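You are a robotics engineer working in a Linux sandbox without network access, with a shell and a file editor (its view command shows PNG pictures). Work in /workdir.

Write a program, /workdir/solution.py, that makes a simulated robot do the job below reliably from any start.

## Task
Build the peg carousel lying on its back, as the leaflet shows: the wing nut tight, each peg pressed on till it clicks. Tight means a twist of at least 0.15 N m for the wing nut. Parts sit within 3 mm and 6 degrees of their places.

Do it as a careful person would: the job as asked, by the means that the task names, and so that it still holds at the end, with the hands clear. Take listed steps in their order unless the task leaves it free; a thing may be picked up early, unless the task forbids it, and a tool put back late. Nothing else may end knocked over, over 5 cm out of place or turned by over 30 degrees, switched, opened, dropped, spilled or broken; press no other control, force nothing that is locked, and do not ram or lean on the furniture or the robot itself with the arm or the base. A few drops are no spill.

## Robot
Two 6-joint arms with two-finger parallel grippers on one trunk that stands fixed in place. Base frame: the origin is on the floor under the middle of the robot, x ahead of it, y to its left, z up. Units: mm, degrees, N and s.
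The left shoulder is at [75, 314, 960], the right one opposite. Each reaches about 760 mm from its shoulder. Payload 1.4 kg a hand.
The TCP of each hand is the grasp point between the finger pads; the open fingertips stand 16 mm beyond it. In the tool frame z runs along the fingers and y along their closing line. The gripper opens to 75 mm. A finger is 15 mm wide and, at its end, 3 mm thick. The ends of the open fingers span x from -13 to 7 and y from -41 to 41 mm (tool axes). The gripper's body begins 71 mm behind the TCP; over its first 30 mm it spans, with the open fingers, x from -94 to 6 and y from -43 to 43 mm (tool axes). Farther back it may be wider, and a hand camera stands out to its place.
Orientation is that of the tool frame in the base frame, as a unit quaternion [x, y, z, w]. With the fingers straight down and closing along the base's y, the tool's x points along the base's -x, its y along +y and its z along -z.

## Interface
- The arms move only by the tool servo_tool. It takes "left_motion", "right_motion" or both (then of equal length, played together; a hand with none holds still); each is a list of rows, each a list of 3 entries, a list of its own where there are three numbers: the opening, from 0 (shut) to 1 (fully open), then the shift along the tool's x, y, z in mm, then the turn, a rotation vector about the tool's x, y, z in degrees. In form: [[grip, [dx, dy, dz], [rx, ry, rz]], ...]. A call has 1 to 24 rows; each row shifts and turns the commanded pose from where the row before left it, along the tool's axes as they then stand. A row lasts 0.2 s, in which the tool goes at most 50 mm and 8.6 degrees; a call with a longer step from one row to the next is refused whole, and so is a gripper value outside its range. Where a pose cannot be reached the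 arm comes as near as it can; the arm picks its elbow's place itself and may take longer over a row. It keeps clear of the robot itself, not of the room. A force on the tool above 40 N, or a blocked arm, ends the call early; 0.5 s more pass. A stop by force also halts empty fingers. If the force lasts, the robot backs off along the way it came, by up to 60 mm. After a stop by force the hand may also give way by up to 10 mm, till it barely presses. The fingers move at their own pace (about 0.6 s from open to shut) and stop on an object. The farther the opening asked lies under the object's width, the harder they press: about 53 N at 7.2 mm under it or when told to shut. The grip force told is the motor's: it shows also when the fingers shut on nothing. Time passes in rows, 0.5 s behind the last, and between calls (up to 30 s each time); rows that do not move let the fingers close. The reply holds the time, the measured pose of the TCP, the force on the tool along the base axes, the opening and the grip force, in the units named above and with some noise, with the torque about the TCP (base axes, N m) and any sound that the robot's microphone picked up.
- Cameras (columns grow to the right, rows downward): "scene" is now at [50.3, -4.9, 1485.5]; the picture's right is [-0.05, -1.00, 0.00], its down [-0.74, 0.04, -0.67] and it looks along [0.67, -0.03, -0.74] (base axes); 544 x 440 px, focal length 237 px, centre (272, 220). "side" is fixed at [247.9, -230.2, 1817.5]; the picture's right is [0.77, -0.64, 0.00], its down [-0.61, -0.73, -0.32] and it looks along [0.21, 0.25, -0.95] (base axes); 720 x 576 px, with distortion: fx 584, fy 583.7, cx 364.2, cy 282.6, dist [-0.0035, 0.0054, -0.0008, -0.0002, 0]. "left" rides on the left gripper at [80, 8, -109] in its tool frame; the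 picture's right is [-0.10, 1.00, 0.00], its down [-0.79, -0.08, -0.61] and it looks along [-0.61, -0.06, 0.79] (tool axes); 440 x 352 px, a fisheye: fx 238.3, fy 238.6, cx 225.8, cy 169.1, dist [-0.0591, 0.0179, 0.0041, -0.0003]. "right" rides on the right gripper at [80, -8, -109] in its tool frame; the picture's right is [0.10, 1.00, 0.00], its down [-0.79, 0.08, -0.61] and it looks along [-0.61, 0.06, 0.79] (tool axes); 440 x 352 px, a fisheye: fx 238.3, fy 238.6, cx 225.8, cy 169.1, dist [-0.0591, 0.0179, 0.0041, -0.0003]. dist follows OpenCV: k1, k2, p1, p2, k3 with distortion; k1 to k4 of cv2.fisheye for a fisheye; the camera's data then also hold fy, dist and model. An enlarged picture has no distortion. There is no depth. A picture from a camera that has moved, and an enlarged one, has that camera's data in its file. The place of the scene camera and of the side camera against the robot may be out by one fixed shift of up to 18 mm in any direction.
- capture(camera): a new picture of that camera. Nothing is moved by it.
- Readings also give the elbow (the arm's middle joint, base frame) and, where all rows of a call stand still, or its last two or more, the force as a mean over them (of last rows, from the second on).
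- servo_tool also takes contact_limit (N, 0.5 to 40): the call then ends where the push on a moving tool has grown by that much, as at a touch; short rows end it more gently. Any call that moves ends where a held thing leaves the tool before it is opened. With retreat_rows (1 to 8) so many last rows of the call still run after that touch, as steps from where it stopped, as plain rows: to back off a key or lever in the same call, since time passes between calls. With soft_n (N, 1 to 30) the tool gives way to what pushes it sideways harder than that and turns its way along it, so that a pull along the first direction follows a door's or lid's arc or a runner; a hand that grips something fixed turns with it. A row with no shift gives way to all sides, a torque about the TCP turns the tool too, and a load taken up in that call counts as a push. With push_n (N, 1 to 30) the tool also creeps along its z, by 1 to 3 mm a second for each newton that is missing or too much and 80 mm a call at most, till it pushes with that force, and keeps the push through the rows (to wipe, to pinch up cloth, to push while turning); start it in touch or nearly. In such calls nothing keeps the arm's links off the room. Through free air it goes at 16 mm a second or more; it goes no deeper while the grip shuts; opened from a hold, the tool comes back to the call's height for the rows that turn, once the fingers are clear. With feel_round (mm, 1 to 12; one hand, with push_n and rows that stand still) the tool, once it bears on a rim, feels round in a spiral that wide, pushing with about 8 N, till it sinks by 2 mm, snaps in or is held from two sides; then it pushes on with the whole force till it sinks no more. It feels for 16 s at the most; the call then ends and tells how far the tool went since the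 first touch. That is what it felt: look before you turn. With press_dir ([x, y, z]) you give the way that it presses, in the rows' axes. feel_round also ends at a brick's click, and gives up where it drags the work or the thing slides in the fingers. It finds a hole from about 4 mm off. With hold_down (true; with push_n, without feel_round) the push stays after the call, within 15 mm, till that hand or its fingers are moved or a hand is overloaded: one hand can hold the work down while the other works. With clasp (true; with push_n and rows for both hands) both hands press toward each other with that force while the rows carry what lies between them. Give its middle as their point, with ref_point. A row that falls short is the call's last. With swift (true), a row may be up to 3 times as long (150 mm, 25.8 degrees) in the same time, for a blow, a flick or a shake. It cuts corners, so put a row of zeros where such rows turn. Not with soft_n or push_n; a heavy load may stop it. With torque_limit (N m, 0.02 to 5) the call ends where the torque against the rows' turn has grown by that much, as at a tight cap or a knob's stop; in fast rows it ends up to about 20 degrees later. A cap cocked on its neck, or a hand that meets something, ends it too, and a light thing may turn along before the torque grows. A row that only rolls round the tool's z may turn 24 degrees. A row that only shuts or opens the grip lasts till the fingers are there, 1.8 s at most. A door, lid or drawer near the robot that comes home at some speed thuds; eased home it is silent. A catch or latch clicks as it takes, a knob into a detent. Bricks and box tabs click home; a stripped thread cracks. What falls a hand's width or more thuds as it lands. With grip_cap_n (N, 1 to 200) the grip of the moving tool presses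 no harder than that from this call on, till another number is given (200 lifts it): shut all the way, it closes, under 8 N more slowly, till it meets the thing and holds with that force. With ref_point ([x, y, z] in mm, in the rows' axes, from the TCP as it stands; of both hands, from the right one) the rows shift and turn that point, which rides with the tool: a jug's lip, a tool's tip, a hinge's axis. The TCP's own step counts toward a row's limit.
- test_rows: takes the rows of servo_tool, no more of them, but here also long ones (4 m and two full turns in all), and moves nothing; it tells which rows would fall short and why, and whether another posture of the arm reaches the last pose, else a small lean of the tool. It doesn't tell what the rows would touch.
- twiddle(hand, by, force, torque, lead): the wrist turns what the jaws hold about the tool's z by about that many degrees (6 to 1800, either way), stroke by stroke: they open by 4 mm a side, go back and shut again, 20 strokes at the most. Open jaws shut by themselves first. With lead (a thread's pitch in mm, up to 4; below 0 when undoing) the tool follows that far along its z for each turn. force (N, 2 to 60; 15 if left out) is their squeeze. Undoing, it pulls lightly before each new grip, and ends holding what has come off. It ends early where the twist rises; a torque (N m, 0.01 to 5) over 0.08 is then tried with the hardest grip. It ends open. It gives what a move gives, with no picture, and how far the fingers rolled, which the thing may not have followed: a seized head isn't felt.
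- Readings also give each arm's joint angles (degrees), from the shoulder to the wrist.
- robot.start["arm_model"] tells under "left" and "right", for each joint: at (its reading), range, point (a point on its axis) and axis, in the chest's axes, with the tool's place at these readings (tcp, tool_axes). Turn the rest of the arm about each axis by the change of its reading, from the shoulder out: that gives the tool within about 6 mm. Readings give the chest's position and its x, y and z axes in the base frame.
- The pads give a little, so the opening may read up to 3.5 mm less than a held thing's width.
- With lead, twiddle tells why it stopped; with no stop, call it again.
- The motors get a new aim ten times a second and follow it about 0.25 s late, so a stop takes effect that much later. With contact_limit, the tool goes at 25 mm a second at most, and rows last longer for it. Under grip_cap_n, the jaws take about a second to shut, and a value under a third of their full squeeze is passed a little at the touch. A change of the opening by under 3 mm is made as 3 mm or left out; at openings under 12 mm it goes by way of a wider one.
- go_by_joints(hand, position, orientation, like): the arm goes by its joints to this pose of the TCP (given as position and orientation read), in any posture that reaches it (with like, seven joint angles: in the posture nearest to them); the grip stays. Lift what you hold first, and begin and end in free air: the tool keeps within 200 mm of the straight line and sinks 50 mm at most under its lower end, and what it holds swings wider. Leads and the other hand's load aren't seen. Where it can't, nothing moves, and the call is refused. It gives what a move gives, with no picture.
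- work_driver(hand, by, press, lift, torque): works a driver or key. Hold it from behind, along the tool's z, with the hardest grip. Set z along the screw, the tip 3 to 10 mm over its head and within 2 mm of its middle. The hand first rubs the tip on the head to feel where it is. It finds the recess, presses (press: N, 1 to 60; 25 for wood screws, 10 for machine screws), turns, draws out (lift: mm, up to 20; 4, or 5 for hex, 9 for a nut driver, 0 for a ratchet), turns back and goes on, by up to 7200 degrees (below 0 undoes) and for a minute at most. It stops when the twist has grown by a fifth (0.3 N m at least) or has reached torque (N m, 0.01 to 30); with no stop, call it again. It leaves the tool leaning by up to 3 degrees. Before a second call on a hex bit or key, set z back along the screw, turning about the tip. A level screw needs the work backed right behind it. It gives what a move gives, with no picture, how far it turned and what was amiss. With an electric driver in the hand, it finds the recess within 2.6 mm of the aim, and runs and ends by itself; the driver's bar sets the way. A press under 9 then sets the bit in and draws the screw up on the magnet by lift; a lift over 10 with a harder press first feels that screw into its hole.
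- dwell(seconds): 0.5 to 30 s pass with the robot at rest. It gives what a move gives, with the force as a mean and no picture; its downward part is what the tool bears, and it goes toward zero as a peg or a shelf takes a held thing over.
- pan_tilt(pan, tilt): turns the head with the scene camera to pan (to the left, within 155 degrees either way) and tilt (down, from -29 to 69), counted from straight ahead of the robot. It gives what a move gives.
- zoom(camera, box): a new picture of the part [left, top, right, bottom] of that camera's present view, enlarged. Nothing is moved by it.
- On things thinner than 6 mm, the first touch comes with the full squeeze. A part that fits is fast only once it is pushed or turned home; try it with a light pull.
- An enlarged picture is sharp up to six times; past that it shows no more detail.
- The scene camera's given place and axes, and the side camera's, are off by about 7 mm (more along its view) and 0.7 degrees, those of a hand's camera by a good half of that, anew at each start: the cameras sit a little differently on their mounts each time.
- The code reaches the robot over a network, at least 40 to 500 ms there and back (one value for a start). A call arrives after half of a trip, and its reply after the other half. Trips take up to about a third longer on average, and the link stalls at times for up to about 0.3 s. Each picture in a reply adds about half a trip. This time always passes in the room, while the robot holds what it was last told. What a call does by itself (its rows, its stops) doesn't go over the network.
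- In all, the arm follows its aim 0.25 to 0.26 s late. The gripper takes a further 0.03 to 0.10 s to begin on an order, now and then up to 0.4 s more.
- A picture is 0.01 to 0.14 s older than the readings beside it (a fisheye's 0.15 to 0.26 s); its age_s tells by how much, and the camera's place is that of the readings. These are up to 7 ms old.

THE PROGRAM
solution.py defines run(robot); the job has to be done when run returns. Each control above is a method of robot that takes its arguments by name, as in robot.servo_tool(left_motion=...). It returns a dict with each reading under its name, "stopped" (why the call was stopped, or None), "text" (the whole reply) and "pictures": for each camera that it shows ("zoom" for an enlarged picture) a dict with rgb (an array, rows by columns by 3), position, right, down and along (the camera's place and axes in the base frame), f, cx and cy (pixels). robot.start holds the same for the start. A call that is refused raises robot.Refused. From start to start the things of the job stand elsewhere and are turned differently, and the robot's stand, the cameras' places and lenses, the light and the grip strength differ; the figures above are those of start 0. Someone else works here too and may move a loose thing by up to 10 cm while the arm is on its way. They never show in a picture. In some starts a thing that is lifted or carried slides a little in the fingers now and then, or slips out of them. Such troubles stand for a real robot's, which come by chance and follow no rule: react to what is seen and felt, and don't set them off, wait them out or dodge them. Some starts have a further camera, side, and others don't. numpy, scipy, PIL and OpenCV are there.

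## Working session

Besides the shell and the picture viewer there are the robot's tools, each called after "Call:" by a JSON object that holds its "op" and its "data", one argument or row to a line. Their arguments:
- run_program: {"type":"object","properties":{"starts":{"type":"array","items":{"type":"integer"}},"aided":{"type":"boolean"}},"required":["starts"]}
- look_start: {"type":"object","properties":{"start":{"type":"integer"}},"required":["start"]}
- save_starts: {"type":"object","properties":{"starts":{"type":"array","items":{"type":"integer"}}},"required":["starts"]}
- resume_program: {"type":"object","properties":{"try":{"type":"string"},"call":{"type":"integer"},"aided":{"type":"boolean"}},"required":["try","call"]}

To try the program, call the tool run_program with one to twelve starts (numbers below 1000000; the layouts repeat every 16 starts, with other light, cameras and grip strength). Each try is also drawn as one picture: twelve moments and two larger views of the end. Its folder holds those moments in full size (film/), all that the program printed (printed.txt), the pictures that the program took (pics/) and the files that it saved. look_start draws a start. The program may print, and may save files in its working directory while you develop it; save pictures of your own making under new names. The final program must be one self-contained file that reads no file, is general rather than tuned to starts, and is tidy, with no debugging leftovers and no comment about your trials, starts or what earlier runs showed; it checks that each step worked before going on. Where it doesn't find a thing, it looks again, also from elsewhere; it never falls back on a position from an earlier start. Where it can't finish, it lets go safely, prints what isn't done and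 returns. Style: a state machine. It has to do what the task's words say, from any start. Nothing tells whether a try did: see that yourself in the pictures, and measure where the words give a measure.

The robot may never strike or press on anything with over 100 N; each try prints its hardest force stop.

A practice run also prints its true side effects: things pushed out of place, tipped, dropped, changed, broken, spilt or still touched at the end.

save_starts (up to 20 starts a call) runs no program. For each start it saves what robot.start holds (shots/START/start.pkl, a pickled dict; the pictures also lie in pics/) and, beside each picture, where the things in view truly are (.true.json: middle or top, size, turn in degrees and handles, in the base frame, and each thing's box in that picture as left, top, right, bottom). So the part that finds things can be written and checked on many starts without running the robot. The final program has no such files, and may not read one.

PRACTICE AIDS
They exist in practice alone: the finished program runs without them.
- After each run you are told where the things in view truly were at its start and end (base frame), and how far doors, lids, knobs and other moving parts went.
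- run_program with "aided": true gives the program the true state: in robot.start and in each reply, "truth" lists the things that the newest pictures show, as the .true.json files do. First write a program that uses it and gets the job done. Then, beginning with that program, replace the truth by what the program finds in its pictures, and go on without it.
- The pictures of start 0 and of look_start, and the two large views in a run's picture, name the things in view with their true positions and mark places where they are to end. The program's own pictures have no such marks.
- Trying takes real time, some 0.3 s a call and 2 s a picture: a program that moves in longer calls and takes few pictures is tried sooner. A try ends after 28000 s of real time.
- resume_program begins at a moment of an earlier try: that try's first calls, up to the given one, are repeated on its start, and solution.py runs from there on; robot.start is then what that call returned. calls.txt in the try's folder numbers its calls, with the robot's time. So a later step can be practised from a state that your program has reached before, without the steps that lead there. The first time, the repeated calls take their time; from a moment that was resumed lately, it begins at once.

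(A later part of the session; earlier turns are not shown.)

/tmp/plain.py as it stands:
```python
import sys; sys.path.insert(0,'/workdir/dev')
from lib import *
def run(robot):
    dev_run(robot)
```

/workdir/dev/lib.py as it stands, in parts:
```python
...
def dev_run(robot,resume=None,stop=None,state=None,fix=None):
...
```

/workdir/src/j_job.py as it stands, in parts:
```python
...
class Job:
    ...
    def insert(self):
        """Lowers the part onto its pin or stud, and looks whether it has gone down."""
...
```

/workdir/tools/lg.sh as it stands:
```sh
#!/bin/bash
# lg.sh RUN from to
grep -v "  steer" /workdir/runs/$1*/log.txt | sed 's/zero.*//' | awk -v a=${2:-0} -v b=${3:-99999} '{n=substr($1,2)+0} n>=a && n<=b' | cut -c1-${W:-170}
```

Call:
{"op": "resume_program", "data": {
  "try": "042_start120",
  "call": 232,
  "aided": true
}}

```text
start 120: the program ran to its end; ended at 441 s after 74 calls; force stops 0; side effects: none; picture: runs/043_start120/film.png
truly, at the start (base frame, mm): carousel hub middle [422.0, 72.0, 761.0], turned 85.0 degrees; carousel arm middle [318.0, 397.0, 758.0], turned -98.0 degrees; carousel arm middle [361.0, 391.0, 758.0], turned -98.0 degrees; carousel arm middle [403.0, 384.0, 758.0], turned -98.0 degrees; carousel arm middle [446.0, 378.0, 758.0], turned -98.0 degrees; carousel arm middle [488.0, 372.0, 758.0], turned -98.0 degrees; carousel arm middle [531.0, 366.0, 758.0], turned -98.0 degrees; locking disc middle [493.0, -170.0, 749.0], turned -93.0 degrees; swivel peg middle [335.0, -138.0, 781.0], turned -93.0 degrees; swivel peg middle [331.0, -213.0, 781.0], turned -93.0 degrees; swivel peg middle [328.0, -288.0, 781.0], turned -93.0 degrees; swivel peg middle [404.0, -141.0, 781.0],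 turned -93.0 degrees; swivel peg middle [401.0, -216.0, 781.0], turned -93.0 degrees; swivel peg middle [398.0, -291.0, 781.0], turned -93.0 degrees; wing nut middle [488.0, -275.0, 755.0], turned -93.0 degrees; arm tray middle [425.0, 382.0, 746.0], turned -98.0 degrees
truly, at the end (base frame, mm): carousel hub middle [346.0, 99.0, 761.0], turned 30.0 degrees; carousel arm middle [424.0, 32.0, 754.0], turned -30.0 degrees; carousel arm middle [304.0, 32.0, 754.0], turned -149.0 degrees; carousel arm middle [425.0, 100.0, 754.0], turned 28.0 degrees; carousel arm middle [364.0, 136.0, 754.0], turned 89.0 degrees; carousel arm middle [303.0, 100.0, 754.0], turned 153.0 degrees; carousel arm middle [366.0, -2.0, 754.0], turned -87.0 degrees; locking disc middle [493.0, -170.0, 749.0], turned -93.0 degrees; swivel peg middle [335.0, -138.0, 781.0], turned -93.0 degrees; swivel peg middle [331.0, -213.0, 781.0], turned -93.0 degrees; swivel peg middle [328.0, -288.0, 781.0], turned -93.0 degrees; swivel peg middle [404.0, -141.0, 781.0], turned -93.0 degrees; swivel peg middle [401.0, -216.0, 781.0], turned -93.0 degrees; swivel peg middle [398.0, -291.0, 781.0], turned -93.0 degrees; wing nut middle [488.0, -275.0, 755.0], turned -93.0 degrees; peg tray middle [416.0, -217.0, 746.0], turned -93.0 degrees
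real 66 s, cpu 18 s
```

```bash
cd /workdir && W=150 tools/lg.sh 043_start120 | head -32; cat > solution.py <<'E'
import sys; sys.path.insert(0,'/workdir/dev')
from lib import *
def run(robot):
    dev_run(robot, resume=('042_start112',311), state='rearrange', stop=lambda job,name: name=='plan' and job.table.nut.done)
E
```

```text
[232] STATE recover
[233] TRUTH [('carousel hub', [347.0, 96.0, 761.0], 32.0, 0), ('carousel arm', [427.0, 30.0, 754.0], -30.0, 0), ('carousel arm', [403.0, 358.0, 758.0]
[233] STATE survey
[241] hub 1.50 0.91 447 [0.  3.4 2.8] [-0.2  0.5 -3.5]
[242] seated [(1, 0.85), (1, 0.94), (1, 0.92), (1, 0.89), (1, 0.92), (0, 0.23), (0, 0.29), (0, 0.41), (0, 0.28), (0, 0.12), (0, 0.08), (0, 0.12), (0, 
[242] spot 2 [0.92, 0.92, 0.93, 0.93, 0.93, 0.93]
[242] spot 3 [0.98]
[242] spot 1 [0.94]
[242] spot 4 [0.98]
[242] STATE plan
[242] plan arm [0.1] [364.6  65.7] 91.53 site [364.6  65.7] 0.00 edge 226.00
[242] STATE locate
[245] reset [-0.1  0.  -0.   0.   0.   0. ] 353.70
[247] sight 0.64 635 raw [-0.3  0.1  1.8] now [0.2 0.9] -1.05 
[247] STATE fetch
[247] STATE rearrange
[250] reset [-0.  -0.   0.1 -0.  -0.   0.1] 362.70
[251] sight 1.00 240 raw [ 0.4 -4.1 -3.4] now [ 0.9 -3.1] -1.32 
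[251] grasp arm [425.6 401.9] 0.00 29 [  0.   0. 180.]
[253] sight 0.95 251 raw [ 0.6 -0.3 -2.6] now [ 0.2 -0.6] -0.17 
[256] grasp error [0.9 1.1 0.3] [-0.3  0.4  0. ]
[257] width 13.00
[257] STATE put_back
[263] STATE survey
[270] hub 1.51 0.92 446 [-0.5  5.   2.9] [-0.4  0.3 -3.4]
[271] seated [(1, 0.85), (1, 0.93), (1, 0.91), (1, 0.89), (1, 0.92), (0, 0.25), (0, 0.3), (0, 0.39), (0, 0.23), (0, 0.12), (0, 0.09), (0, 0.1), (0, 0.
[271] spot 2 [0.91, 0.92, 0.93, 0.93, 0.94, 0.94]
[271] spot 3 [0.99]
[271] spot 1 [0.95]
[271] spot 4 [0.98]
[271] STATE plan
[271] plan arm [0.1] [365.1  65.1] 91.62 site [365.1  65.1] 0.00 edge 226.00
```

Call:
{"op": "resume_program", "data": {
  "try": "042_start112",
  "call": 311,
  "aided": true
}}

```text
start 112: the program ran to its end; ended at 656 s after 89 calls; force stops 0; side effects: none; picture: runs/044_start112/film.png
truly, at the start (base frame, mm): carousel hub middle [474.0, 116.0, 761.0], turned 79.0 degrees; carousel arm middle [414.0, 337.0, 758.0], turned -95.0 degrees; carousel arm middle [457.0, 333.0, 758.0], turned -95.0 degrees; carousel arm middle [500.0, 330.0, 758.0], turned -95.0 degrees; carousel arm middle [543.0, 326.0, 758.0], turned -95.0 degrees; carousel arm middle [586.0, 323.0, 758.0], turned -95.0 degrees; carousel arm middle [629.0, 319.0, 758.0], turned -95.0 degrees; locking disc middle [623.0, -160.0, 749.0], turned -91.0 degrees; swivel peg middle [463.0, -133.0, 781.0], turned -91.0 degrees; swivel peg middle [462.0, -208.0, 781.0], turned -91.0 degrees; swivel peg middle [462.0, -283.0, 781.0], turned -91.0 degrees; swivel peg middle [533.0, -134.0, 781.0], turned -91.0 degrees; swivel peg middle [532.0, -209.0, 781.0], turned -91.0 degrees; swivel peg middle [532.0, -284.0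, 781.0], turned -91.0 degrees; wing nut middle [622.0, -265.0, 755.0], turned -91.0 degrees; arm tray middle [522.0, 328.0, 746.0], turned -95.0 degrees
truly, at the end (base frame, mm): carousel hub middle [412.0, 91.0, 761.0], turned 33.0 degrees; carousel arm middle [437.0, -10.0, 754.0], turned -85.0 degrees; carousel arm middle [491.0, 96.0, 754.0], turned 31.0 degrees; carousel arm middle [431.0, 129.0, 754.0], turned 90.0 degrees; carousel arm middle [371.0, 92.0, 754.0], turned 151.0 degrees; carousel arm middle [494.0, 28.0, 754.0], turned -26.0 degrees; carousel arm middle [374.0, 22.0, 754.0], turned -146.0 degrees; locking disc middle [432.0, 59.0, 763.0], turned -23.0 degrees; swivel peg middle [463.0, -133.0, 781.0], turned -91.0 degrees; swivel peg middle [463.0, -208.0, 781.0], turned -91.0 degrees; swivel peg middle [462.0, -283.0, 781.0], turned -91.0 degrees; swivel peg middle [533.0, -134.0, 781.0], turned -91.0 degrees; swivel peg middle [533.0, -209.0, 781.0], turned -91.0 degrees; swivel peg middle [532.0, -284.0, 781.0], turned -91.0 degrees; wing nut middle [432.0, 60.0, 786.0], turned -88.0 degrees; arm tray middle [522.0, 328.0, 746.0], turned -95.0 degrees
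real 91 s, cpu 14 s
```

```bash
cd /workdir && W=150 tools/lg.sh 044_start112 | head -40
```

```text
[311] STATE rearrange
[314] reset [-0.  -0.4  0.2 -0.5  0.1  0.1] 517.60
[315] sight 0.87 176 raw [-9.9  1.5 -2.4] now [-9.3  2.5] -2.47 
[315] grasp wing nut [ 622.2 -265.7] 14.69 32 [-11.5 -18.7 -16.4]
[317] sight 0.82 182 raw [-0.  -0.8 -0.4] now [-0.  -0.8] -0.06 
[334] grasp error [-0.3 -1.9 -2.5] [ 0.3 -0.2 -0.1]
[335] width 17.20
[335] STATE put_back
[348] STATE survey
[356] hub 1.68 0.90 337 [-0.9  3.9  4. ] [-0.3 -0.  -2.6]
[357] seated [(1, 0.89), (1, 0.9), (1, 0.88), (1, 0.88), (1, 0.91), (1, 0.87), (1, 0.8), (0, 0.19), (0, 0.18), (0, 0.23), (0, 0.11), (0, 0.09), (0, 0.
[357] spot 2 [0.91, 0.93, 0.93, 0.95, 0.96, 0.97]
[357] spot 3 []
[357] spot 1 [0.95]
[357] spot 4 []
[357] STATE plan
[357] plan wing nut [1.4] [434.2  60.8] 92.45 site [441.  63.] 122.74 edge 328.00
[357] STATE locate
[360] reset [ 0.   0.1 -0.1  0.2  0.   0.2] 598.10
[362] sight 0.82 417 raw [ 4.  -1.1  0.1] now [ 3.9 -1.6] -2.23 
[362] STATE fetch
[364] reset [-0.  0. -0.  0. -0. -0.] 605.80
[365] sight 0.94 198 raw [-6.4  1.4 -0.2] now [-7.   1.5] -1.95 
[365] grasp wing nut [ 599.6 -211.2] 2.85 68 [-17.3 -17.3 -88.8]
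[368] sight 0.95 201 raw [ 0.3 -0.1 -0.2] now [-0.1  0. ] 0.35 
[373] grasp error [-1.5  0.4 -0.7] [ 0.2 -0.7  0. ]
[374] width 40.80
[374] STATE carry
[375] STATE look_down
[376] reset [ 0.  -0.1  0.1 -0.1  0.1  0. ] 626.00
[377] held 0.67 162 [ 0.3  0.5 -0.6] [-0.2 -0.4  0.3]
[379] hub fit 0.66 392
[379] measure off [ 1.4  4.3 42.5] [ 0.8 -0.   0.1] base 740.23 [-0.3 -0.1] TRUE [ 1.2  5.9 43.6] tilt 1 
[379] STATE align
[388] held 0.70 162 [-0.   0.1  0.1] [-0.1  0.2 -0.1]
[389] hub fit 0.61 359
[389] measure off [ 1.2 -0.9 22.9] [-0.9  0.1 -0.3] base 740.37 [-0.3 -0.3] TRUE [ 1.2  1.  23.6] tilt 1 
[389] landing [-0.5  0.9] [-0.2  0.7 -0.3]
[391] held 0.72 162 [-0.  -0.1 -0.1] [-0.1  0.1 -0.2]
[392] hub fit 0.60 366
```

```bash
cd /workdir && rm -rf src_bak044 && cp -r src src_bak044 && python tools/build.py && cp /tmp/plain.py solution.py
```

```text
/workdir/final.py 1906 lines; long: []
undefined []
unused [] attrs []
```

Call:
{"op": "run_program", "data": {
  "starts": [121,122,123,124,125,126,127,128,129,130,131,132],
  "aided": true
}}

```text
start 121: the program ran to its end; ended at 1471 s after 907 calls; force stops 0; side effects: none; picture: runs/045_start121/film.png
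truly, at the start (base frame, mm): carousel hub middle [543.0, -87.0, 761.0], turned 22.0 degrees; carousel arm middle [424.0, 153.0, 758.0], turned -75.0 degrees; carousel arm middle [465.0, 165.0, 758.0], turned -75.0 degrees; carousel arm middle [507.0, 176.0, 758.0], turned -75.0 degrees; carousel arm middle [558.0, 179.0, 758.0], turned -79.0 degrees; carousel arm middle [590.0, 199.0, 758.0], turned -75.0 degrees; carousel arm middle [631.0, 211.0, 758.0], turned -75.0 degrees; locking disc middle [586.0, -301.0, 749.0], turned -86.0 degrees; swivel peg middle [424.0, -288.0, 781.0], turned -86.0 degrees; swivel peg middle [430.0, -363.0, 781.0], turned -86.0 degrees; swivel peg middle [436.0, -438.0, 781.0], turned -86.0 degrees; swivel peg middle [494.0, -283.0, 781.0], turned -86.0 degrees; swivel peg middle [500.0, -357.0, 781.0], turned -86.0 degrees; swivel peg middle [506.0, -432.0, 781.0], turned -86.0 degrees; wing nut middle [594.0, -405.0, 755.0], turned -86.0 degrees; peg tray middle [515.0, -356.0, 746.0], turned -86.0 degrees
truly, at the end (base frame, mm): carousel hub middle [499.0, -72.0, 761.0], turned -67.0 degrees; carousel arm middle [425.0, -143.0, 754.0], turned -124.0 degrees; carousel arm middle [507.0, -32.0, 754.0], turned 52.0 degrees; carousel arm middle [534.0, -96.0, 754.0], turned -9.0 degrees; carousel arm middle [493.0, -150.0, 754.0], turned -66.0 degrees; carousel arm middle [397.0, -80.0, 754.0], turned 176.0 degrees; carousel arm middle [437.0, -23.0, 754.0], turned 115.0 degrees; locking disc middle [465.0, -87.0, 763.0], turned -80.0 degrees; swivel peg middle [536.0, 4.0, 795.0], turned -128.0 degrees; swivel peg middle [399.0, -182.0, 795.0], turned -124.0 degrees; swivel peg middle [417.0, 19.0, 795.0], turned 115.0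 degrees; swivel peg middle [350.0, -77.0, 795.0], turned 177.0 degrees; swivel peg middle [580.0, -103.0, 795.0], turned -8.0 degrees; swivel peg middle [512.0, -193.0, 795.0], turned 115.0 degrees; wing nut middle [465.0, -87.0, 779.0], turned 133.0 degrees; peg tray middle [513.0, -356.0, 746.0], turned -86.0 degrees
The carousel is built.
real 1204 s, cpu 98 s

start 122: the program ran to its end; ended at 1366 s after 852 calls; force stops 0; side effects: none; picture: runs/045_start122/film.png
truly, at the start (base frame, mm): carousel hub middle [497.0, 2.0, 761.0], turned -159.0 degrees; carousel arm middle [314.0, 347.0, 758.0], turned -92.0 degrees; carousel arm middle [357.0, 345.0, 758.0], turned -92.0 degrees; carousel arm middle [400.0, 343.0, 758.0], turned -92.0 degrees; carousel arm middle [443.0, 341.0, 758.0], turned -92.0 degrees; carousel arm middle [486.0, 340.0, 758.0], turned -92.0 degrees; carousel arm middle [529.0, 338.0, 758.0], turned -92.0 degrees; locking disc middle [508.0, -220.0, 749.0], turned -93.0 degrees; swivel peg middle [349.0, -186.0, 781.0], turned -93.0 degrees; swivel peg middle [345.0, -261.0, 781.0], turned -93.0 degrees; swivel peg middle [341.0, -336.0, 781.0], turned -93.0 degrees; swivel peg middle [419.0, -190.0, 781.0], turned -93.0 degrees; swivel peg middle [415.0, -265.0, 781.0], turned -93.0 degrees; swivel peg middle [411.0, -340.0, 781.0], turned -93.0 degrees; wing nut middle [502.0, -325.0, 755.0], turned -93.0 degrees; peg tray middle [430.0, -265.0, 746.0], turned -93.0 degrees
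truly, at the end (base frame, mm): carousel hub middle [325.0, 20.0, 761.0], turned 111.0 degrees; carousel arm middle [428.0, 21.0, 754.0], turned -9.0 degrees; carousel arm middle [404.0, 86.0, 754.0], turned 51.0 degrees; carousel arm middle [317.0, -22.0, 754.0], turned -127.0 degrees; carousel arm middle [291.0, 42.0, 754.0], turned 174.0 degrees; carousel arm middle [334.0, 97.0, 754.0], turned 112.0 degrees; carousel arm middle [386.0, -32.0, 754.0], turned -67.0 degrees; locking disc middle [360.0, 33.0, 763.0], turned 140.0 degrees; swivel peg middle [290.0, -59.0, 795.0], turned 53.0 degrees; swivel peg middle [433.0, 122.0, 795.0], turned -128.0 degrees; swivel peg middle [316.0, 140.0, 795.0], turned -67.0 degrees; swivel peg middle [245.0, 47.0, 795.0], turned 174.0 degrees; swivel peg middle [404.0, -75.0, 795.0], turned -68.0 degrees; swivel peg middle [475.0, 14.0, 795.0], turned 170.0 degrees; wing nut middle [360.0, 33.0, 779.0], turned 104.0 degrees; arm tray middle [422.0, 343.0, 746.0], turned -92.0 degrees
press: stopped in row 3 (right hand): the arm was blocked; the commanded pose is now the measured one
The carousel is built.
real 1268 s, cpu 117 s

start 123: the program ran to its end; ended at 1553 s after 935 calls; force stops 0; side effects: none; picture: runs/045_start123/film.png
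truly, at the start (base frame, mm): carousel hub middle [499.0, -86.0, 761.0], turned 128.0 degrees; carousel arm middle [417.0, 227.0, 758.0], turned -96.0 degrees; carousel arm middle [460.0, 222.0, 758.0], turned -96.0 degrees; carousel arm middle [492.0, 205.0, 758.0], turned 82.0 degrees; carousel arm middle [546.0, 213.0, 758.0], turned -96.0 degrees; carousel arm middle [588.0, 208.0, 758.0], turned -96.0 degrees; carousel arm middle [631.0, 204.0, 758.0], turned -96.0 degrees; locking disc middle [592.0, -306.0, 749.0], turned -90.0 degrees; swivel peg middle [432.0, -282.0, 781.0], turned -90.0 degrees; swivel peg middle [432.0, -357.0, 781.0], turned -90.0 degrees; swivel peg middle [433.0, -432.0, 781.0], turned -90.0 degrees; swivel peg middle [502.0, -281.0, 781.0], turned -90.0 degrees; swivel peg middle [502.0, -356.0, 781.0], turned -90.0 degrees; swivel peg middle [503.0, -431.0, 781.0], turned -90.0 degrees; wing nut middle [593.0, -411.0, 755.0], turned -90.0 degrees; peg tray middle [517.0, -356.0, 746.0], turned -90.0 degrees
truly, at the end (base frame, mm): carousel hub middle [491.0, -88.0, 761.0], turned -121.0 degrees; carousel arm middle [426.0, -9.0, 754.0], turned 121.0 degrees; carousel arm middle [495.0, -129.0, 754.0], turned -59.0 degrees; carousel arm middle [426.0, -129.0, 754.0], turned -119.0 degrees; carousel arm middle [529.0, -68.0, 754.0], turned 2.0 degrees; carousel arm middle [391.0, -69.0, 754.0], turned -179.0 degrees; carousel arm middle [494.0, -9.0, 754.0], turned 62.0 degrees; locking disc middle [460.0, -68.0, 763.0], turned -165.0 degrees; swivel peg middle [576.0, -67.0, 795.0], turned 0.0 degrees; swivel peg middle [516.0, 32.0, 795.0], turned 62.0 degrees; swivel peg middle [519.0, -169.0, 795.0], turned -59.0 degrees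; swivel peg middle [402.0, 31.0, 795.0], turned 121.0 degrees; swivel peg middle [344.0, -70.0, 795.0], turned 1.0 degrees; swivel peg middle [403.0, -170.0, 795.0], turned 62.0 degrees; wing nut middle [460.0, -69.0, 779.0], turned 74.0 degrees; peg tray middle [516.0, -356.0, 746.0], turned -90.0 degrees
The carousel is built.
real 1345 s, cpu 98 s

start 124: the program ran to its end; ended at 1298 s after 840 calls; force stops 0; side effects: none; picture: runs/045_start124/film.png
truly, at the start (base frame, mm): carousel hub middle [529.0, -46.0, 761.0], turned -88.0 degrees; carousel arm middle [412.0, 195.0, 758.0], turned -58.0 degrees; carousel arm middle [448.0, 218.0, 758.0], turned -58.0 degrees; carousel arm middle [485.0, 240.0, 758.0], turned -58.0 degrees; carousel arm middle [522.0, 263.0, 758.0], turned -58.0 degrees; carousel arm middle [558.0, 285.0, 758.0], turned -58.0 degrees; carousel arm middle [595.0, 308.0, 758.0], turned -58.0 degrees; locking disc middle [573.0, -269.0, 749.0], turned -96.0 degrees; swivel peg middle [417.0, -228.0, 781.0], turned -96.0 degrees; swivel peg middle [409.0, -303.0, 781.0], turned -96.0 degrees; swivel peg middle [401.0, -377.0, 781.0], turned -96.0 degrees; swivel peg middle [486.0, -235.0, 781.0], turned -96.0 degrees; swivel peg middle [479.0, -310.0, 781.0], turned -96.0 degrees; swivel peg middle [471.0, -384.0, 781.0], turned -96.0 degrees; wing nut middle [562.0, -374.0, 755.0], turned -96.0 degrees; peg tray middle [494.0, -311.0, 746.0], turned -96.0 degrees
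truly, at the end (base frame, mm): carousel hub middle [396.0, -1.0, 761.0], turned 20.0 degrees; carousel arm middle [398.0, -105.0, 754.0], turned -97.0 degrees; carousel arm middle [355.0, 8.0, 754.0], turned 140.0 degrees; carousel arm middle [420.0, 33.0, 754.0], turned 80.0 degrees; carousel arm middle [473.0, -11.0, 754.0], turned 23.0 degrees; carousel arm middle [462.0, -79.0, 754.0], turned -37.0 degrees; carousel arm middle [343.0, -60.0, 754.0], turned -159.0 degrees; locking disc middle [408.0, -36.0, 763.0], turned 117.0 degrees; swivel peg middle [499.0, -108.0, 795.0], turned 143.0 degrees; swivel peg middle [392.0, -151.0, 795.0], turned -97.0 degrees; swivel peg middle [516.0, 7.0, 795.0], turned 23.0 degrees; swivel peg middle [320.0, 39.0, 795.0], turned 139.0 degrees; swivel peg middle [428.0, 79.0, 795.0], turned -100.0 degrees; swivel peg middle [300.0, -77.0, 795.0], turned -159.0 degrees; wing nut middle [408.0, -36.0, 779.0], turned -136.0 degrees; peg tray middle [492.0, -311.0, 746.0], turned -96.0 degrees
The carousel is built.
real 1187 s, cpu 96 s

start 125: the program ran to its end; ended at 1393 s after 912 calls; force stops 0; side effects: none; picture: runs/045_start125/film.png
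truly, at the start (base frame, mm): carousel hub middle [436.0, 59.0, 761.0], turned 0.0 degrees; carousel arm middle [316.0, 343.0, 758.0], turned -92.0 degrees; carousel arm middle [359.0, 341.0, 758.0], turned -92.0 degrees; carousel arm middle [402.0, 339.0, 758.0], turned -92.0 degrees; carousel arm middle [445.0, 338.0, 758.0], turned -92.0 degrees; carousel arm middle [488.0, 336.0, 758.0], turned -92.0 degrees; carousel arm middle [531.0, 334.0, 758.0], turned -92.0 degrees; locking disc middle [524.0, -212.0, 749.0], turned -93.0 degrees; swivel peg middle [366.0, -177.0, 781.0], turned -93.0 degrees; swivel peg middle [361.0, -252.0, 781.0], turned -93.0 degrees; swivel peg middle [357.0, -327.0, 781.0], turned -93.0 degrees; swivel peg middle [436.0, -182.0, 781.0], turned -93.0 degrees; swivel peg middle [431.0, -256.0, 781.0], turned -93.0 degrees; swivel peg middle [427.0, -331.0, 781.0], turned -93.0 degrees; wing nut middle [518.0, -317.0, 755.0], turned -93.0 degrees; arm tray middle [424.0, 339.0, 746.0], turned -92.0 degrees
truly, at the end (base frame, mm): carousel hub middle [391.0, 36.0, 761.0], turned -108.0 degrees; carousel arm middle [309.0, 97.0, 754.0], turned 135.0 degrees; carousel arm middle [289.0, 31.0, 754.0], turned -165.0 degrees; carousel arm middle [423.0, 63.0, 754.0], turned 14.0 degrees; carousel arm middle [403.0, -4.0, 754.0], turned -47.0 degrees; carousel arm middle [336.0, -19.0, 754.0], turned -106.0 degrees; carousel arm middle [376.0, 113.0, 754.0], turned 75.0 degrees; locking disc middle [357.0, 47.0, 763.0], turned -154.0 degrees; swivel peg middle [244.0, 19.0, 795.0], turned 15.0 degrees; swivel peg middle [469.0, 75.0, 795.0], turned -164.0 degrees; swivel peg middle [389.0, 159.0, 795.0], turned -104.0 degrees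; swivel peg middle [276.0, 131.0, 795.0], turned 134.0 degrees; swivel peg middle [323.0, -64.0, 795.0], turned 73.0 degrees; swivel peg middle [434.0, -38.0, 795.0], turned 133.0 degrees; wing nut middle [356.0, 47.0, 779.0], turned 93.0 degrees; arm tray middle [424.0, 339.0, 746.0], turned -92.0 degrees
The carousel is built.
real 1288 s, cpu 93 s

start 126: the program ran to its end; ended at 1418 s after 927 calls; force stops 0; side effects: none; picture: runs/045_start126/film.png
truly, at the start (base frame, mm): carousel hub middle [542.0, -75.0, 761.0], turned 14.0 degrees; carousel arm middle [422.0, 216.0, 758.0], turned -92.0 degrees; carousel arm middle [465.0, 215.0, 758.0], turned -92.0 degrees; carousel arm middle [508.0, 214.0, 758.0], turned -92.0 degrees; carousel arm middle [551.0, 212.0, 758.0], turned -92.0 degrees; carousel arm middle [594.0, 211.0, 758.0], turned -92.0 degrees; carousel arm middle [637.0, 210.0, 758.0], turned -92.0 degrees; locking disc middle [569.0, -306.0, 749.0], turned -81.0 degrees; swivel peg middle [407.0, -305.0, 781.0], turned -81.0 degrees; swivel peg middle [419.0, -379.0, 781.0], turned -81.0 degrees; swivel peg middle [430.0, -453.0, 781.0], turned -81.0 degrees; swivel peg middle [476.0, -295.0, 781.0], turned -81.0 degrees; swivel peg middle [488.0, -369.0, 781.0], turned -81.0 degrees; swivel peg middle [499.0, -443.0, 781.0], turned -81.0 degrees; wing nut middle [585.0, -409.0, 755.0], turned -81.0 degrees; peg tray middle [503.0, -366.0, 746.0], turned -81.0 degrees
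truly, at the end (base frame, mm): carousel hub middle [439.0, -104.0, 761.0], turned 139.0 degrees; carousel arm middle [528.0, -52.0, 754.0], turned 21.0 degrees; carousel arm middle [448.0, -144.0, 754.0], turned -103.0 degrees; carousel arm middle [397.0, -98.0, 754.0], turned -162.0 degrees; carousel arm middle [410.0, -32.0, 754.0], turned 141.0 degrees; carousel arm middle [474.0, -8.0, 754.0], turned 82.0 degrees; carousel arm middle [516.0, -121.0, 754.0], turned -41.0 degrees; locking disc middle [463.0, -76.0, 763.0], turned -128.0 degrees; swivel peg middle [572.0, -35.0, 795.0], turned 22.0 degrees; swivel peg middle [353.0, -113.0, 795.0], turned 19.0 degrees; swivel peg middle [551.0, -152.0, 795.0], turned -41.0 degrees; swivel peg middle [437.0, -189.0, 795.0], turned 77.0 degrees; swivel peg middle [481.0, 38.0, 795.0], turned 83.0 degrees; swivel peg middle [373.0, -3.0, 795.0], turned -38.0 degrees; wing nut middle [463.0, -76.0, 779.0], turned -21.0 degrees; peg tray middle [500.0, -366.0, 746.0], turned -81.0 degrees
The carousel is built.
real 1215 s, cpu 90 s

start 127: the program ran to its end; ended at 1600 s after 958 calls; force stops 0; side effects: none; picture: runs/045_start127/film.png
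truly, at the start (base frame, mm): carousel hub middle [474.0, -80.0, 761.0], turned -160.0 degrees; carousel arm middle [354.0, 178.0, 758.0], turned -92.0 degrees; carousel arm middle [397.0, 177.0, 758.0], turned -92.0 degrees; carousel arm middle [440.0, 175.0, 758.0], turned -92.0 degrees; carousel arm middle [483.0, 174.0, 758.0], turned -92.0 degrees; carousel arm middle [526.0, 173.0, 758.0], turned -92.0 degrees; carousel arm middle [569.0, 172.0, 758.0], turned -92.0 degrees; locking disc middle [550.0, -320.0, 749.0], turned -90.0 degrees; swivel peg middle [390.0, -295.0, 781.0], turned -90.0 degrees; swivel peg middle [390.0, -370.0, 781.0], turned -90.0 degrees; swivel peg middle [390.0, -445.0, 781.0], turned -90.0 degrees; swivel peg middle [460.0, -295.0, 781.0], turned -90.0 degrees; swivel peg middle [460.0, -370.0, 781.0], turned -90.0 degrees; swivel peg middle [460.0, -445.0, 781.0], turned -90.0 degrees; wing nut middle [550.0, -425.0, 755.0], turned -90.0 degrees; peg tray middle [475.0, -370.0, 746.0], turned -90.0 degrees
truly, at the end (base frame, mm): carousel hub middle [382.0, -67.0, 761.0], turned 17.0 degrees; carousel arm middle [380.0, -170.0, 754.0], turned -100.0 degrees; carousel arm middle [343.0, -56.0, 754.0], turned 138.0 degrees; carousel arm middle [328.0, -125.0, 754.0], turned -160.0 degrees; carousel arm middle [407.0, -35.0, 754.0], turned 79.0 degrees; carousel arm middle [459.0, -81.0, 754.0], turned 18.0 degrees; carousel arm middle [446.0, -148.0, 754.0], turned -40.0 degrees; locking disc middle [393.0, -103.0, 763.0], turned -36.0 degrees; swivel peg middle [308.0, -25.0, 795.0], turned 137.0 degrees; swivel peg middle [372.0, -216.0, 795.0], turned 81.0 degrees; swivel peg middle [416.0, 11.0, 795.0], turned 79.0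 degrees; swivel peg middle [482.0, -178.0, 795.0], turned 140.0 degrees; swivel peg middle [284.0, -141.0, 795.0], turned -160.0 degrees; swivel peg middle [503.0, -66.0, 795.0], turned 19.0 degrees; wing nut middle [393.0, -102.0, 779.0], turned -146.0 degrees; peg tray middle [475.0, -370.0, 746.0], turned -90.0 degrees
fetch: a part is not where it was seen before
The carousel is built.
real 1273 s, cpu 100 s

start 128: the program ran to its end; ended at 1718 s after 959 calls; force stops 0; side effects: none; picture: runs/045_start128/film.png
truly, at the start (base frame, mm): carousel hub middle [474.0, 116.0, 761.0], turned 79.0 degrees; carousel arm middle [414.0, 337.0, 758.0], turned -95.0 degrees; carousel arm middle [457.0, 333.0, 758.0], turned -95.0 degrees; carousel arm middle [500.0, 330.0, 758.0], turned -95.0 degrees; carousel arm middle [543.0, 326.0, 758.0], turned -95.0 degrees; carousel arm middle [586.0, 323.0, 758.0], turned -95.0 degrees; carousel arm middle [629.0, 319.0, 758.0], turned -95.0 degrees; locking disc middle [623.0, -160.0, 749.0], turned -91.0 degrees; swivel peg middle [463.0, -133.0, 781.0], turned -91.0 degrees; swivel peg middle [462.0, -208.0, 781.0], turned -91.0 degrees; swivel peg middle [462.0, -283.0, 781.0], turned -91.0 degrees; swivel peg middle [533.0, -134.0, 781.0], turned -91.0 degrees; swivel peg middle [532.0, -209.0, 781.0], turned -91.0 degrees; swivel peg middle [532.0, -284.0, 781.0], turned -91.0 degrees; wing nut middle [622.0, -265.0, 755.0], turned -91.0 degrees; peg tray middle [547.0, -209.0, 746.0], turned -91.0 degrees
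truly, at the end (base frame, mm): carousel hub middle [419.0, 24.0, 761.0], turned 161.0 degrees; carousel arm middle [481.0, 106.0, 754.0], turned 45.0 degrees; carousel arm middle [445.0, -9.0, 754.0], turned -78.0 degrees; carousel arm middle [364.0, 79.0, 754.0], turned 165.0 degrees; carousel arm middle [379.0, 12.0, 754.0], turned -137.0 degrees; carousel arm middle [415.0, 126.0, 754.0], turned 105.0 degrees; carousel arm middle [496.0, 38.0, 754.0], turned -17.0 degrees; locking disc middle [430.0, 58.0, 763.0], turned 99.0 degrees; swivel peg middle [514.0, 139.0, 795.0], turned 45.0 degrees; swivel peg middle [403.0, 171.0, 795.0], turned 105.0 degrees; swivel peg middle [346.0, -20.0, 795.0], turned -136.0 degrees; swivel peg middle [455.0, -54.0, 795.0], turned -77.0 degrees; swivel peg middle [541.0, 24.0, 795.0], turned 164.0 degrees; swivel peg middle [319.0, 91.0, 795.0], turned 165.0 degrees; wing nut middle [431.0, 59.0, 779.0], turned -8.0 degrees; arm tray middle [522.0, 328.0, 746.0], turned -95.0 degrees
The carousel is built.
real 1442 s, cpu 94 s

start 129: the program ran to its end; ended at 1351 s after 837 calls; force stops 0; side effects: none; picture: runs/045_start129/film.png
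truly, at the start (base frame, mm): carousel hub middle [491.0, -51.0, 761.0], turned -141.0 degrees; carousel arm middle [371.0, 279.0, 758.0], turned -100.0 degrees; carousel arm middle [414.0, 272.0, 758.0], turned -100.0 degrees; carousel arm middle [456.0, 265.0, 758.0], turned -100.0 degrees; carousel arm middle [499.0, 257.0, 758.0], turned -100.0 degrees; carousel arm middle [541.0, 250.0, 758.0], turned -100.0 degrees; carousel arm middle [583.0, 243.0, 758.0], turned -100.0 degrees; locking disc middle [550.0, -270.0, 749.0], turned -90.0 degrees; swivel peg middle [390.0, -245.0, 781.0], turned -90.0 degrees; swivel peg middle [390.0, -320.0, 781.0], turned -90.0 degrees; swivel peg middle [390.0, -395.0, 781.0], turned -90.0 degrees; swivel peg middle [460.0, -245.0, 781.0], turned -90.0 degrees; swivel peg middle [460.0, -320.0, 781.0], turned -90.0 degrees; swivel peg middle [460.0, -395.0, 781.0], turned -90.0 degrees; wing nut middle [550.0, -375.0, 755.0], turned -90.0 degrees; arm tray middle [477.0, 261.0, 746.0], turned -100.0 degrees
truly, at the end (base frame, mm): carousel hub middle [377.0, -20.0, 761.0], turned 80.0 degrees; carousel arm middle [467.0, -71.0, 754.0], turned -39.0 degrees; carousel arm middle [423.0, 42.0, 754.0], turned 82.0 degrees; carousel arm middle [348.0, -49.0, 754.0], turned -161.0 degrees; carousel arm middle [360.0, 17.0, 754.0], turned 142.0 degrees; carousel arm middle [478.0, -2.0, 754.0], turned 22.0 degrees; carousel arm middle [400.0, -94.0, 754.0], turned -101.0 degrees; locking disc middle [414.0, -27.0, 763.0], turned 76.0 degrees; swivel peg middle [303.0, -64.0, 795.0], turned 19.0 degrees; swivel peg middle [429.0, 88.0, 795.0], turned 82.0 degrees; swivel peg middle [503.0, -100.0, 795.0], turned -39.0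 degrees; swivel peg middle [323.0, 45.0, 795.0], turned 142.0 degrees; swivel peg middle [521.0, 16.0, 795.0], turned -157.0 degrees; swivel peg middle [391.0, -140.0, 795.0], turned 80.0 degrees; wing nut middle [413.0, -27.0, 779.0], turned 73.0 degrees; peg tray middle [474.0, -320.0, 746.0], turned -90.0 degrees
The carousel is built.
real 1154 s, cpu 104 s

start 130: the program ran to its end; ended at 1624 s after 834 calls; force stops 0; side effects: none; picture: runs/045_start130/film.png
truly, at the start (base frame, mm): carousel hub middle [490.0, -85.0, 761.0], turned -25.0 degrees; carousel arm middle [366.0, 189.0, 758.0], turned -82.0 degrees; carousel arm middle [409.0, 195.0, 758.0], turned -82.0 degrees; carousel arm middle [451.0, 201.0, 758.0], turned -82.0 degrees; carousel arm middle [494.0, 207.0, 758.0], turned -82.0 degrees; carousel arm middle [536.0, 213.0, 758.0], turned -82.0 degrees; carousel arm middle [579.0, 219.0, 758.0], turned -82.0 degrees; locking disc middle [553.0, -370.0, 749.0], turned -91.0 degrees; swivel peg middle [394.0, -340.0, 781.0], turned -91.0 degrees; swivel peg middle [392.0, -415.0, 781.0], turned -91.0 degrees; swivel peg middle [390.0, -490.0, 781.0], turned -91.0 degrees; swivel peg middle [464.0, -342.0, 781.0], turned -91.0 degrees; swivel peg middle [462.0, -417.0, 781.0], turned -91.0 degrees; swivel peg middle [460.0, -492.0, 781.0], turned -91.0 degrees; wing nut middle [550.0, -474.0, 755.0], turned -91.0 degrees; arm tray middle [472.0, 204.0, 746.0], turned -82.0 degrees
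truly, at the end (base frame, mm): carousel hub middle [401.0, -78.0, 761.0], turned 13.0 degrees; carousel arm middle [390.0, -180.0, 754.0], turned -105.0 degrees; carousel arm middle [362.0, -64.0, 754.0], turned 133.0 degrees; carousel arm middle [429.0, -48.0, 754.0], turned 74.0 degrees; carousel arm middle [477.0, -97.0, 754.0], turned 15.0 degrees; carousel arm middle [457.0, -164.0, 754.0], turned -45.0 degrees; carousel arm middle [342.0, -131.0, 754.0], turned -165.0 degrees; locking disc middle [409.0, -114.0, 763.0], turned -29.0 degrees; swivel peg middle [330.0, -30.0, 795.0], turned 133.0 degrees; swivel peg middle [377.0, -225.0, 795.0], turned 75.0 degrees; swivel peg middle [522.0, -85.0, 795.0], turned 15.0 degrees; swivel peg middle [490.0, -197.0, 795.0], turned 137.0 degrees; swivel peg middle [441.0, -3.0, 795.0], turned 74.0 degrees; swivel peg middle [297.0, -143.0, 795.0], turned 16.0 degrees; wing nut middle [409.0, -114.0, 779.0], turned -149.0 degrees; peg tray middle [475.0, -417.0, 746.0], turned -92.0 degrees
The carousel is built.
real 1298 s, cpu 84 s

start 131: the program ran to its end; ended at 1356 s after 889 calls; force stops 0; side effects: none; picture: runs/045_start131/film.png
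truly, at the start (base frame, mm): carousel hub middle [525.0, 50.0, 761.0], turned 180.0 degrees; carousel arm middle [417.0, 357.0, 758.0], turned -88.0 degrees; carousel arm middle [460.0, 358.0, 758.0], turned -88.0 degrees; carousel arm middle [503.0, 360.0, 758.0], turned -88.0 degrees; carousel arm middle [546.0, 362.0, 758.0], turned -88.0 degrees; carousel arm middle [589.0, 364.0, 758.0], turned -88.0 degrees; carousel arm middle [632.0, 365.0, 758.0], turned -88.0 degrees; locking disc middle [588.0, -211.0, 749.0], turned -89.0 degrees; swivel peg middle [427.0, -189.0, 781.0], turned -89.0 degrees; swivel peg middle [429.0, -264.0, 781.0], turned -89.0 degrees; swivel peg middle [430.0, -339.0, 781.0], turned -89.0 degrees; swivel peg middle [497.0, -188.0, 781.0], turned -89.0 degrees; swivel peg middle [499.0, -263.0, 781.0], turned -89.0 degrees; swivel peg middle [500.0, -338.0, 781.0], turned -89.0 degrees; wing nut middle [590.0, -316.0, 755.0], turned -89.0 degrees; peg tray middle [514.0, -262.0, 746.0], turned -89.0 degrees
truly, at the end (base frame, mm): carousel hub middle [405.0, -9.0, 761.0], turned 124.0 degrees; carousel arm middle [464.0, 75.0, 754.0], turned 67.0 degrees; carousel arm middle [504.0, 19.0, 754.0], turned 7.0 degrees; carousel arm middle [406.0, -50.0, 754.0], turned -115.0 degrees; carousel arm middle [366.0, 8.0, 754.0], turned -177.0 degrees; carousel arm middle [395.0, 68.0, 754.0], turned 127.0 degrees; carousel arm middle [475.0, -44.0, 754.0], turned -54.0 degrees; locking disc middle [436.0, 12.0, 763.0], turned 110.0 degrees; swivel peg middle [551.0, 25.0, 795.0], turned 8.0 degrees; swivel peg middle [367.0, 105.0, 795.0], turned 127.0 degrees; swivel peg middle [386.0, -92.0, 795.0], turned -115.0 degrees; swivel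 peg middle [320.0, 5.0, 795.0], turned -177.0 degrees; swivel peg middle [482.0, 119.0, 795.0], turned -112.0 degrees; swivel peg middle [503.0, -82.0, 795.0], turned -53.0 degrees; wing nut middle [436.0, 12.0, 779.0], turned -42.0 degrees; arm tray middle [525.0, 361.0, 746.0], turned -88.0 degrees
fetch: a part is not where it was seen before
The carousel is built.
real 1239 s, cpu 99 s

start 132: the program ran to its end; ended at 1414 s after 868 calls; force stops 0; side effects: none; picture: runs/045_start132/film.png
truly, at the start (base frame, mm): carousel hub middle [621.0, -77.0, 761.0], turned -98.0 degrees; carousel arm middle [417.0, 230.0, 758.0], turned -90.0 degrees; carousel arm middle [460.0, 230.0, 758.0], turned -90.0 degrees; carousel arm middle [503.0, 230.0, 758.0], turned -90.0 degrees; carousel arm middle [546.0, 230.0, 758.0], turned -90.0 degrees; carousel arm middle [589.0, 230.0, 758.0], turned -90.0 degrees; carousel arm middle [632.0, 230.0, 758.0], turned -90.0 degrees; locking disc middle [600.0, -320.0, 749.0], turned -90.0 degrees; swivel peg middle [440.0, -295.0, 781.0], turned -90.0 degrees; swivel peg middle [440.0, -370.0, 781.0], turned -90.0 degrees; swivel peg middle [440.0, -445.0, 781.0], turned -90.0 degrees; swivel peg middle [510.0, -295.0, 781.0], turned -90.0 degrees; swivel peg middle [510.0, -370.0, 781.0], turned -90.0 degrees; swivel peg middle [510.0, -445.0, 781.0], turned -90.0 degrees; wing nut middle [600.0, -425.0, 755.0], turned -90.0 degrees; peg tray middle [525.0, -370.0, 746.0], turned -90.0 degrees
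truly, at the end (base frame, mm): carousel hub middle [489.0, -52.0, 761.0], turned -54.0 degrees; carousel arm middle [433.0, -138.0, 754.0], turned -111.0 degrees; carousel arm middle [487.0, -11.0, 754.0], turned 65.0 degrees; carousel arm middle [528.0, -67.0, 754.0], turned 5.0 degrees; carousel arm middle [501.0, -129.0, 754.0], turned -52.0 degrees; carousel arm middle [390.0, -84.0, 754.0], turned -171.0 degrees; carousel arm middle [416.0, -20.0, 754.0], turned 129.0 degrees; locking disc middle [459.0, -74.0, 763.0], turned -95.0 degrees; swivel peg middle [507.0, 31.0, 795.0], turned -114.0 degrees; swivel peg middle [344.0, -91.0, 795.0], turned -171.0 degrees; swivel peg middle [530.0, -166.0, 795.0], turned -52.0 degrees; swivel peg middle [416.0, -182.0, 795.0], turned 69.0 degrees; swivel peg middle [575.0, -62.0, 795.0], turned 5.0 degrees; swivel peg middle [387.0, 17.0, 795.0], turned -51.0 degrees; wing nut middle [459.0, -74.0, 779.0], turned 145.0 degrees; peg tray middle [524.0, -370.0, 746.0], turned -90.0 degrees
The carousel is built.
real 1255 s, cpu 85 s
```

```bash
cd /workdir && python tools/build.py && cp final.py solution.py && wc -l solution.py && python -m py_compile solution.py && sed -n 1,200p solution.py
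```

```text
/workdir/final.py 1906 lines; long: []
undefined []
unused [] attrs []
1906 solution.py
"""Builds the peg carousel: six arms, the locking disc, the wing nut and six pegs, in the leaflet's order.

The head's camera finds the parts. Each hand then finds what it takes, and what that goes onto, with
its own camera, by fitting models of the parts to the edges in enlarged pictures. The class Job, at
the end of this file, is the state machine.
"""
import itertools

import cv2
import numpy as np
from scipy import ndimage
from scipy.spatial import ConvexHull, KDTree
from scipy.spatial.transform import Rotation

# ---------------------------------------------------------------------------------------------
# Poses (4 x 4 matrices; mm and degrees)
# ---------------------------------------------------------------------------------------------
UP = np.array([0.0, 0.0, 1.0])


def unit(v):
    v = np.asarray(v, float)
    return v / (np.linalg.norm(v, axis=-1, keepdims=True) + 1e-12)


def wrap(angle, period=360.0):
    return (angle + period / 2) % period - period / 2


def rot(vector):
    return Rotation.from_rotvec(vector, degrees=True).as_matrix()


def about(axis, angle):
    c, s = np.cos(np.radians(angle)), np.sin(np.radians(angle))
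    i, j = (axis + 1) % 3, (axis + 2) % 3
    R = np.eye(3)
    R[i, i], R[i, j], R[j, i], R[j, j] = c, -s, s, c
    return R


def rotvec(matrix):
    return Rotation.from_matrix(matrix[:3, :3]).as_rotvec(degrees=True)


def pose(place=(0, 0, 0), turn=None):
    T = np.eye(4)
    T[:3, 3] = place
    if turn is not None:
        T[:3, :3] = turn
    return T


def flat(x, y, z, yaw):
    return pose((x, y, z), about(2, yaw))


def inv(T):
    return pose(-T[:3, :3].T @ T[:3, 3], T[:3, :3].T)


def apply(T, points):
    return np.asarray(points, float) @ T[:3, :3].T + T[:3, 3]


def shifted(T, by):
    return pose(T[:3, 3] + by, T[:3, :3])


def backed_off(T, by):
    return T @ pose((0, 0, -by))


def blend(A, B, share):
    return shifted(A @ pose(turn=rot(share * rotvec(inv(A) @ B))), share * (B[:3, 3] - A[:3, 3]))


def apart(A, B):
    """The level distance between two poses."""
    return np.linalg.norm(A[:2, 3] - B[:2, 3])


def yaw_of(T):
    return np.degrees(np.arctan2(T[1, 0], T[0, 0]))


def upright(T, z):
    return flat(T[0, 3], T[1, 3], z, yaw_of(T))


def angle_between(a, b):
    return np.degrees(np.arccos(np.clip(unit(a) @ unit(b), -1, 1)))


def turn_onto(a, b):
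    """The shortest rotation that takes direction a to direction b."""
    return rot(unit(np.cross(a, b)) * angle_between(a, b))


def heading(yaw):
    return np.array([np.cos(np.radians(yaw)), np.sin(np.radians(yaw)), 0.0])


def tool_turn(yaw, pitch=0.0, roll=0.0):
    """Fingers down, the camera looking toward `yaw`; a pitch leans the fingertips that way too."""
    return about(2, yaw) @ about(1, 180 - pitch) @ about(0, roll)


# ---------------------------------------------------------------------------------------------
# Shapes: each part is a set of convex solids, with points sampled along their edges
# ---------------------------------------------------------------------------------------------
NOTHING, TEAL, PINK, YELLOW, WHITE, BLACK, HIDDEN = range(7)
CHROMA = {TEAL: (-1.0, 0.55, 0.45), PINK: (0.85, -1.0, 0.15), YELLOW: (0.55, 0.45, -1.0)}


class Solid:
    """A convex body: its face planes, and edge points with the normals of the faces that meet."""

    def __init__(self, corners, colour, spacing=1.2):
        corners = np.asarray(corners, float)
        hull = ConvexHull(corners)
        self.colour = colour
        self.corners = corners[hull.vertices]
        self.planes = hull.equations[np.unique(hull.equations.round(3) + 0.0, axis=0,
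                                               return_index=True)[1]]
        self.middle = (corners.max(0) + corners.min(0)) / 2
        self.radius = np.linalg.norm(corners - self.middle, axis=1).max()
        edges = []
        for face, (triangle, others) in enumerate(zip(hull.simplices, hull.neighbors)):
            for k, other in enumerate(others):
                n1, n2 = hull.equations[face, :3], hull.equations[other, :3]
                if other < face or n1 @ n2 > 0.9995:
                    continue
                a, b = corners[np.delete(triangle, k)]
                count = max(1, int(np.linalg.norm(b - a) / spacing))
                for share in (np.arange(count) + 0.5) / count:
                    edges.append([a + share * (b - a), unit(b - a), n1, n2])
        self.edges = np.array(edges)


def ring(radius, z, at=(0, 0), sides=24):
    a = (np.arange(sides) + 0.5) * 2 * np.pi / sides
    radius = radius / np.cos(np.pi / sides) ** 0.8
    return np.c_[at[0] + radius * np.cos(a), at[1] + radius * np.sin(a), np.full(sides, z)]


def lathe(profile, colour, at=(0, 0), sides=24):
    return Solid(np.vstack([ring(r, z, at, sides) for r, z in profile]), colour)


def slab(outline, half, colour, spacing=1.2):
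    """An outline in the x-z plane, drawn out to both sides along y."""
    return Solid([(x, y, z) for x, z in outline for y in (-half, half)], colour, spacing)


def rod(a, b, radius, colour):
    a, b = np.array(a, float), np.array(b, float)
    end = ring(radius, 0, sides=20) @ turn_onto(UP, b - a).T
    return Solid(np.vstack([a + end, b + end]), colour, 2.0)


def rim(radius, z, slope=0.0):
    """The round edge of a hole in a light top face; its wall faces up by `slope`."""
    out = np.array([heading(a) for a in np.arange(28) * 360 / 28])
    return np.stack([out * radius + z * UP, np.cross(UP, out), np.tile(UP, (28, 1)), unit(slope * UP - out)], axis=1)


class Shape:
    def __init__(self, solids, rims=(), mute=()):
        """Solids listed in `mute` hide what is behind them, but their own edges are not used."""
        self.solids = list(solids) + list(mute)
        self.colour = solids[0].colour
        self.edges = np.vstack([s.edges for s in solids] + list(rims))
        self.is_rim = np.arange(len(self.edges)) >= sum(len(s.edges) for s in solids)
        self.corners = np.vstack([s.corners for s in solids])
        self.middle = (self.corners.max(0) + self.corners.min(0)) / 2
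        self.box = np.array(list(itertools.product(*zip(self.corners.min(0), self.corners.max(0)))))
        self.outline = self.edges[np.linspace(0, len(self.edges) - 1, 70).astype(int), 0]

    def around(self, T, margin):
        """Points that span the posed shape and a margin round it."""
        points = apply(T, self.corners[::len(self.corners) // 150 + 1])
        return (points[:, None] + margin * np.vstack([np.eye(3), -np.eye(3)]) * (1, 1, 0.5)).reshape(-1, 3)

    def distance(self, A, B):
        return np.linalg.norm(apply(A, self.box) - apply(B, self.box), axis=1).mean()

    def cast(self, origin, rays):
        """Distance, face normal and colour where each ray first meets the shape."""
        depth = np.full(len(rays), np.inf)
        normal = np.zeros((len(rays), 3))
        colour = np.full(len(rays), NOTHING)
        for solid in self.solids:
            to = solid.middle - origin
            near = np.flatnonzero(to @ to - (rays @ to) ** 2 < solid.radius ** 2)
            if not len(near):
                continue
            slope = rays[near] @ solid.planes[:, :3].T
            slope[np.abs(slope) < 1e-9] = 1e-9
            t = -(solid.planes[:, :3] @ origin + solid.planes[:, 3] + 0.02) / slope
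```

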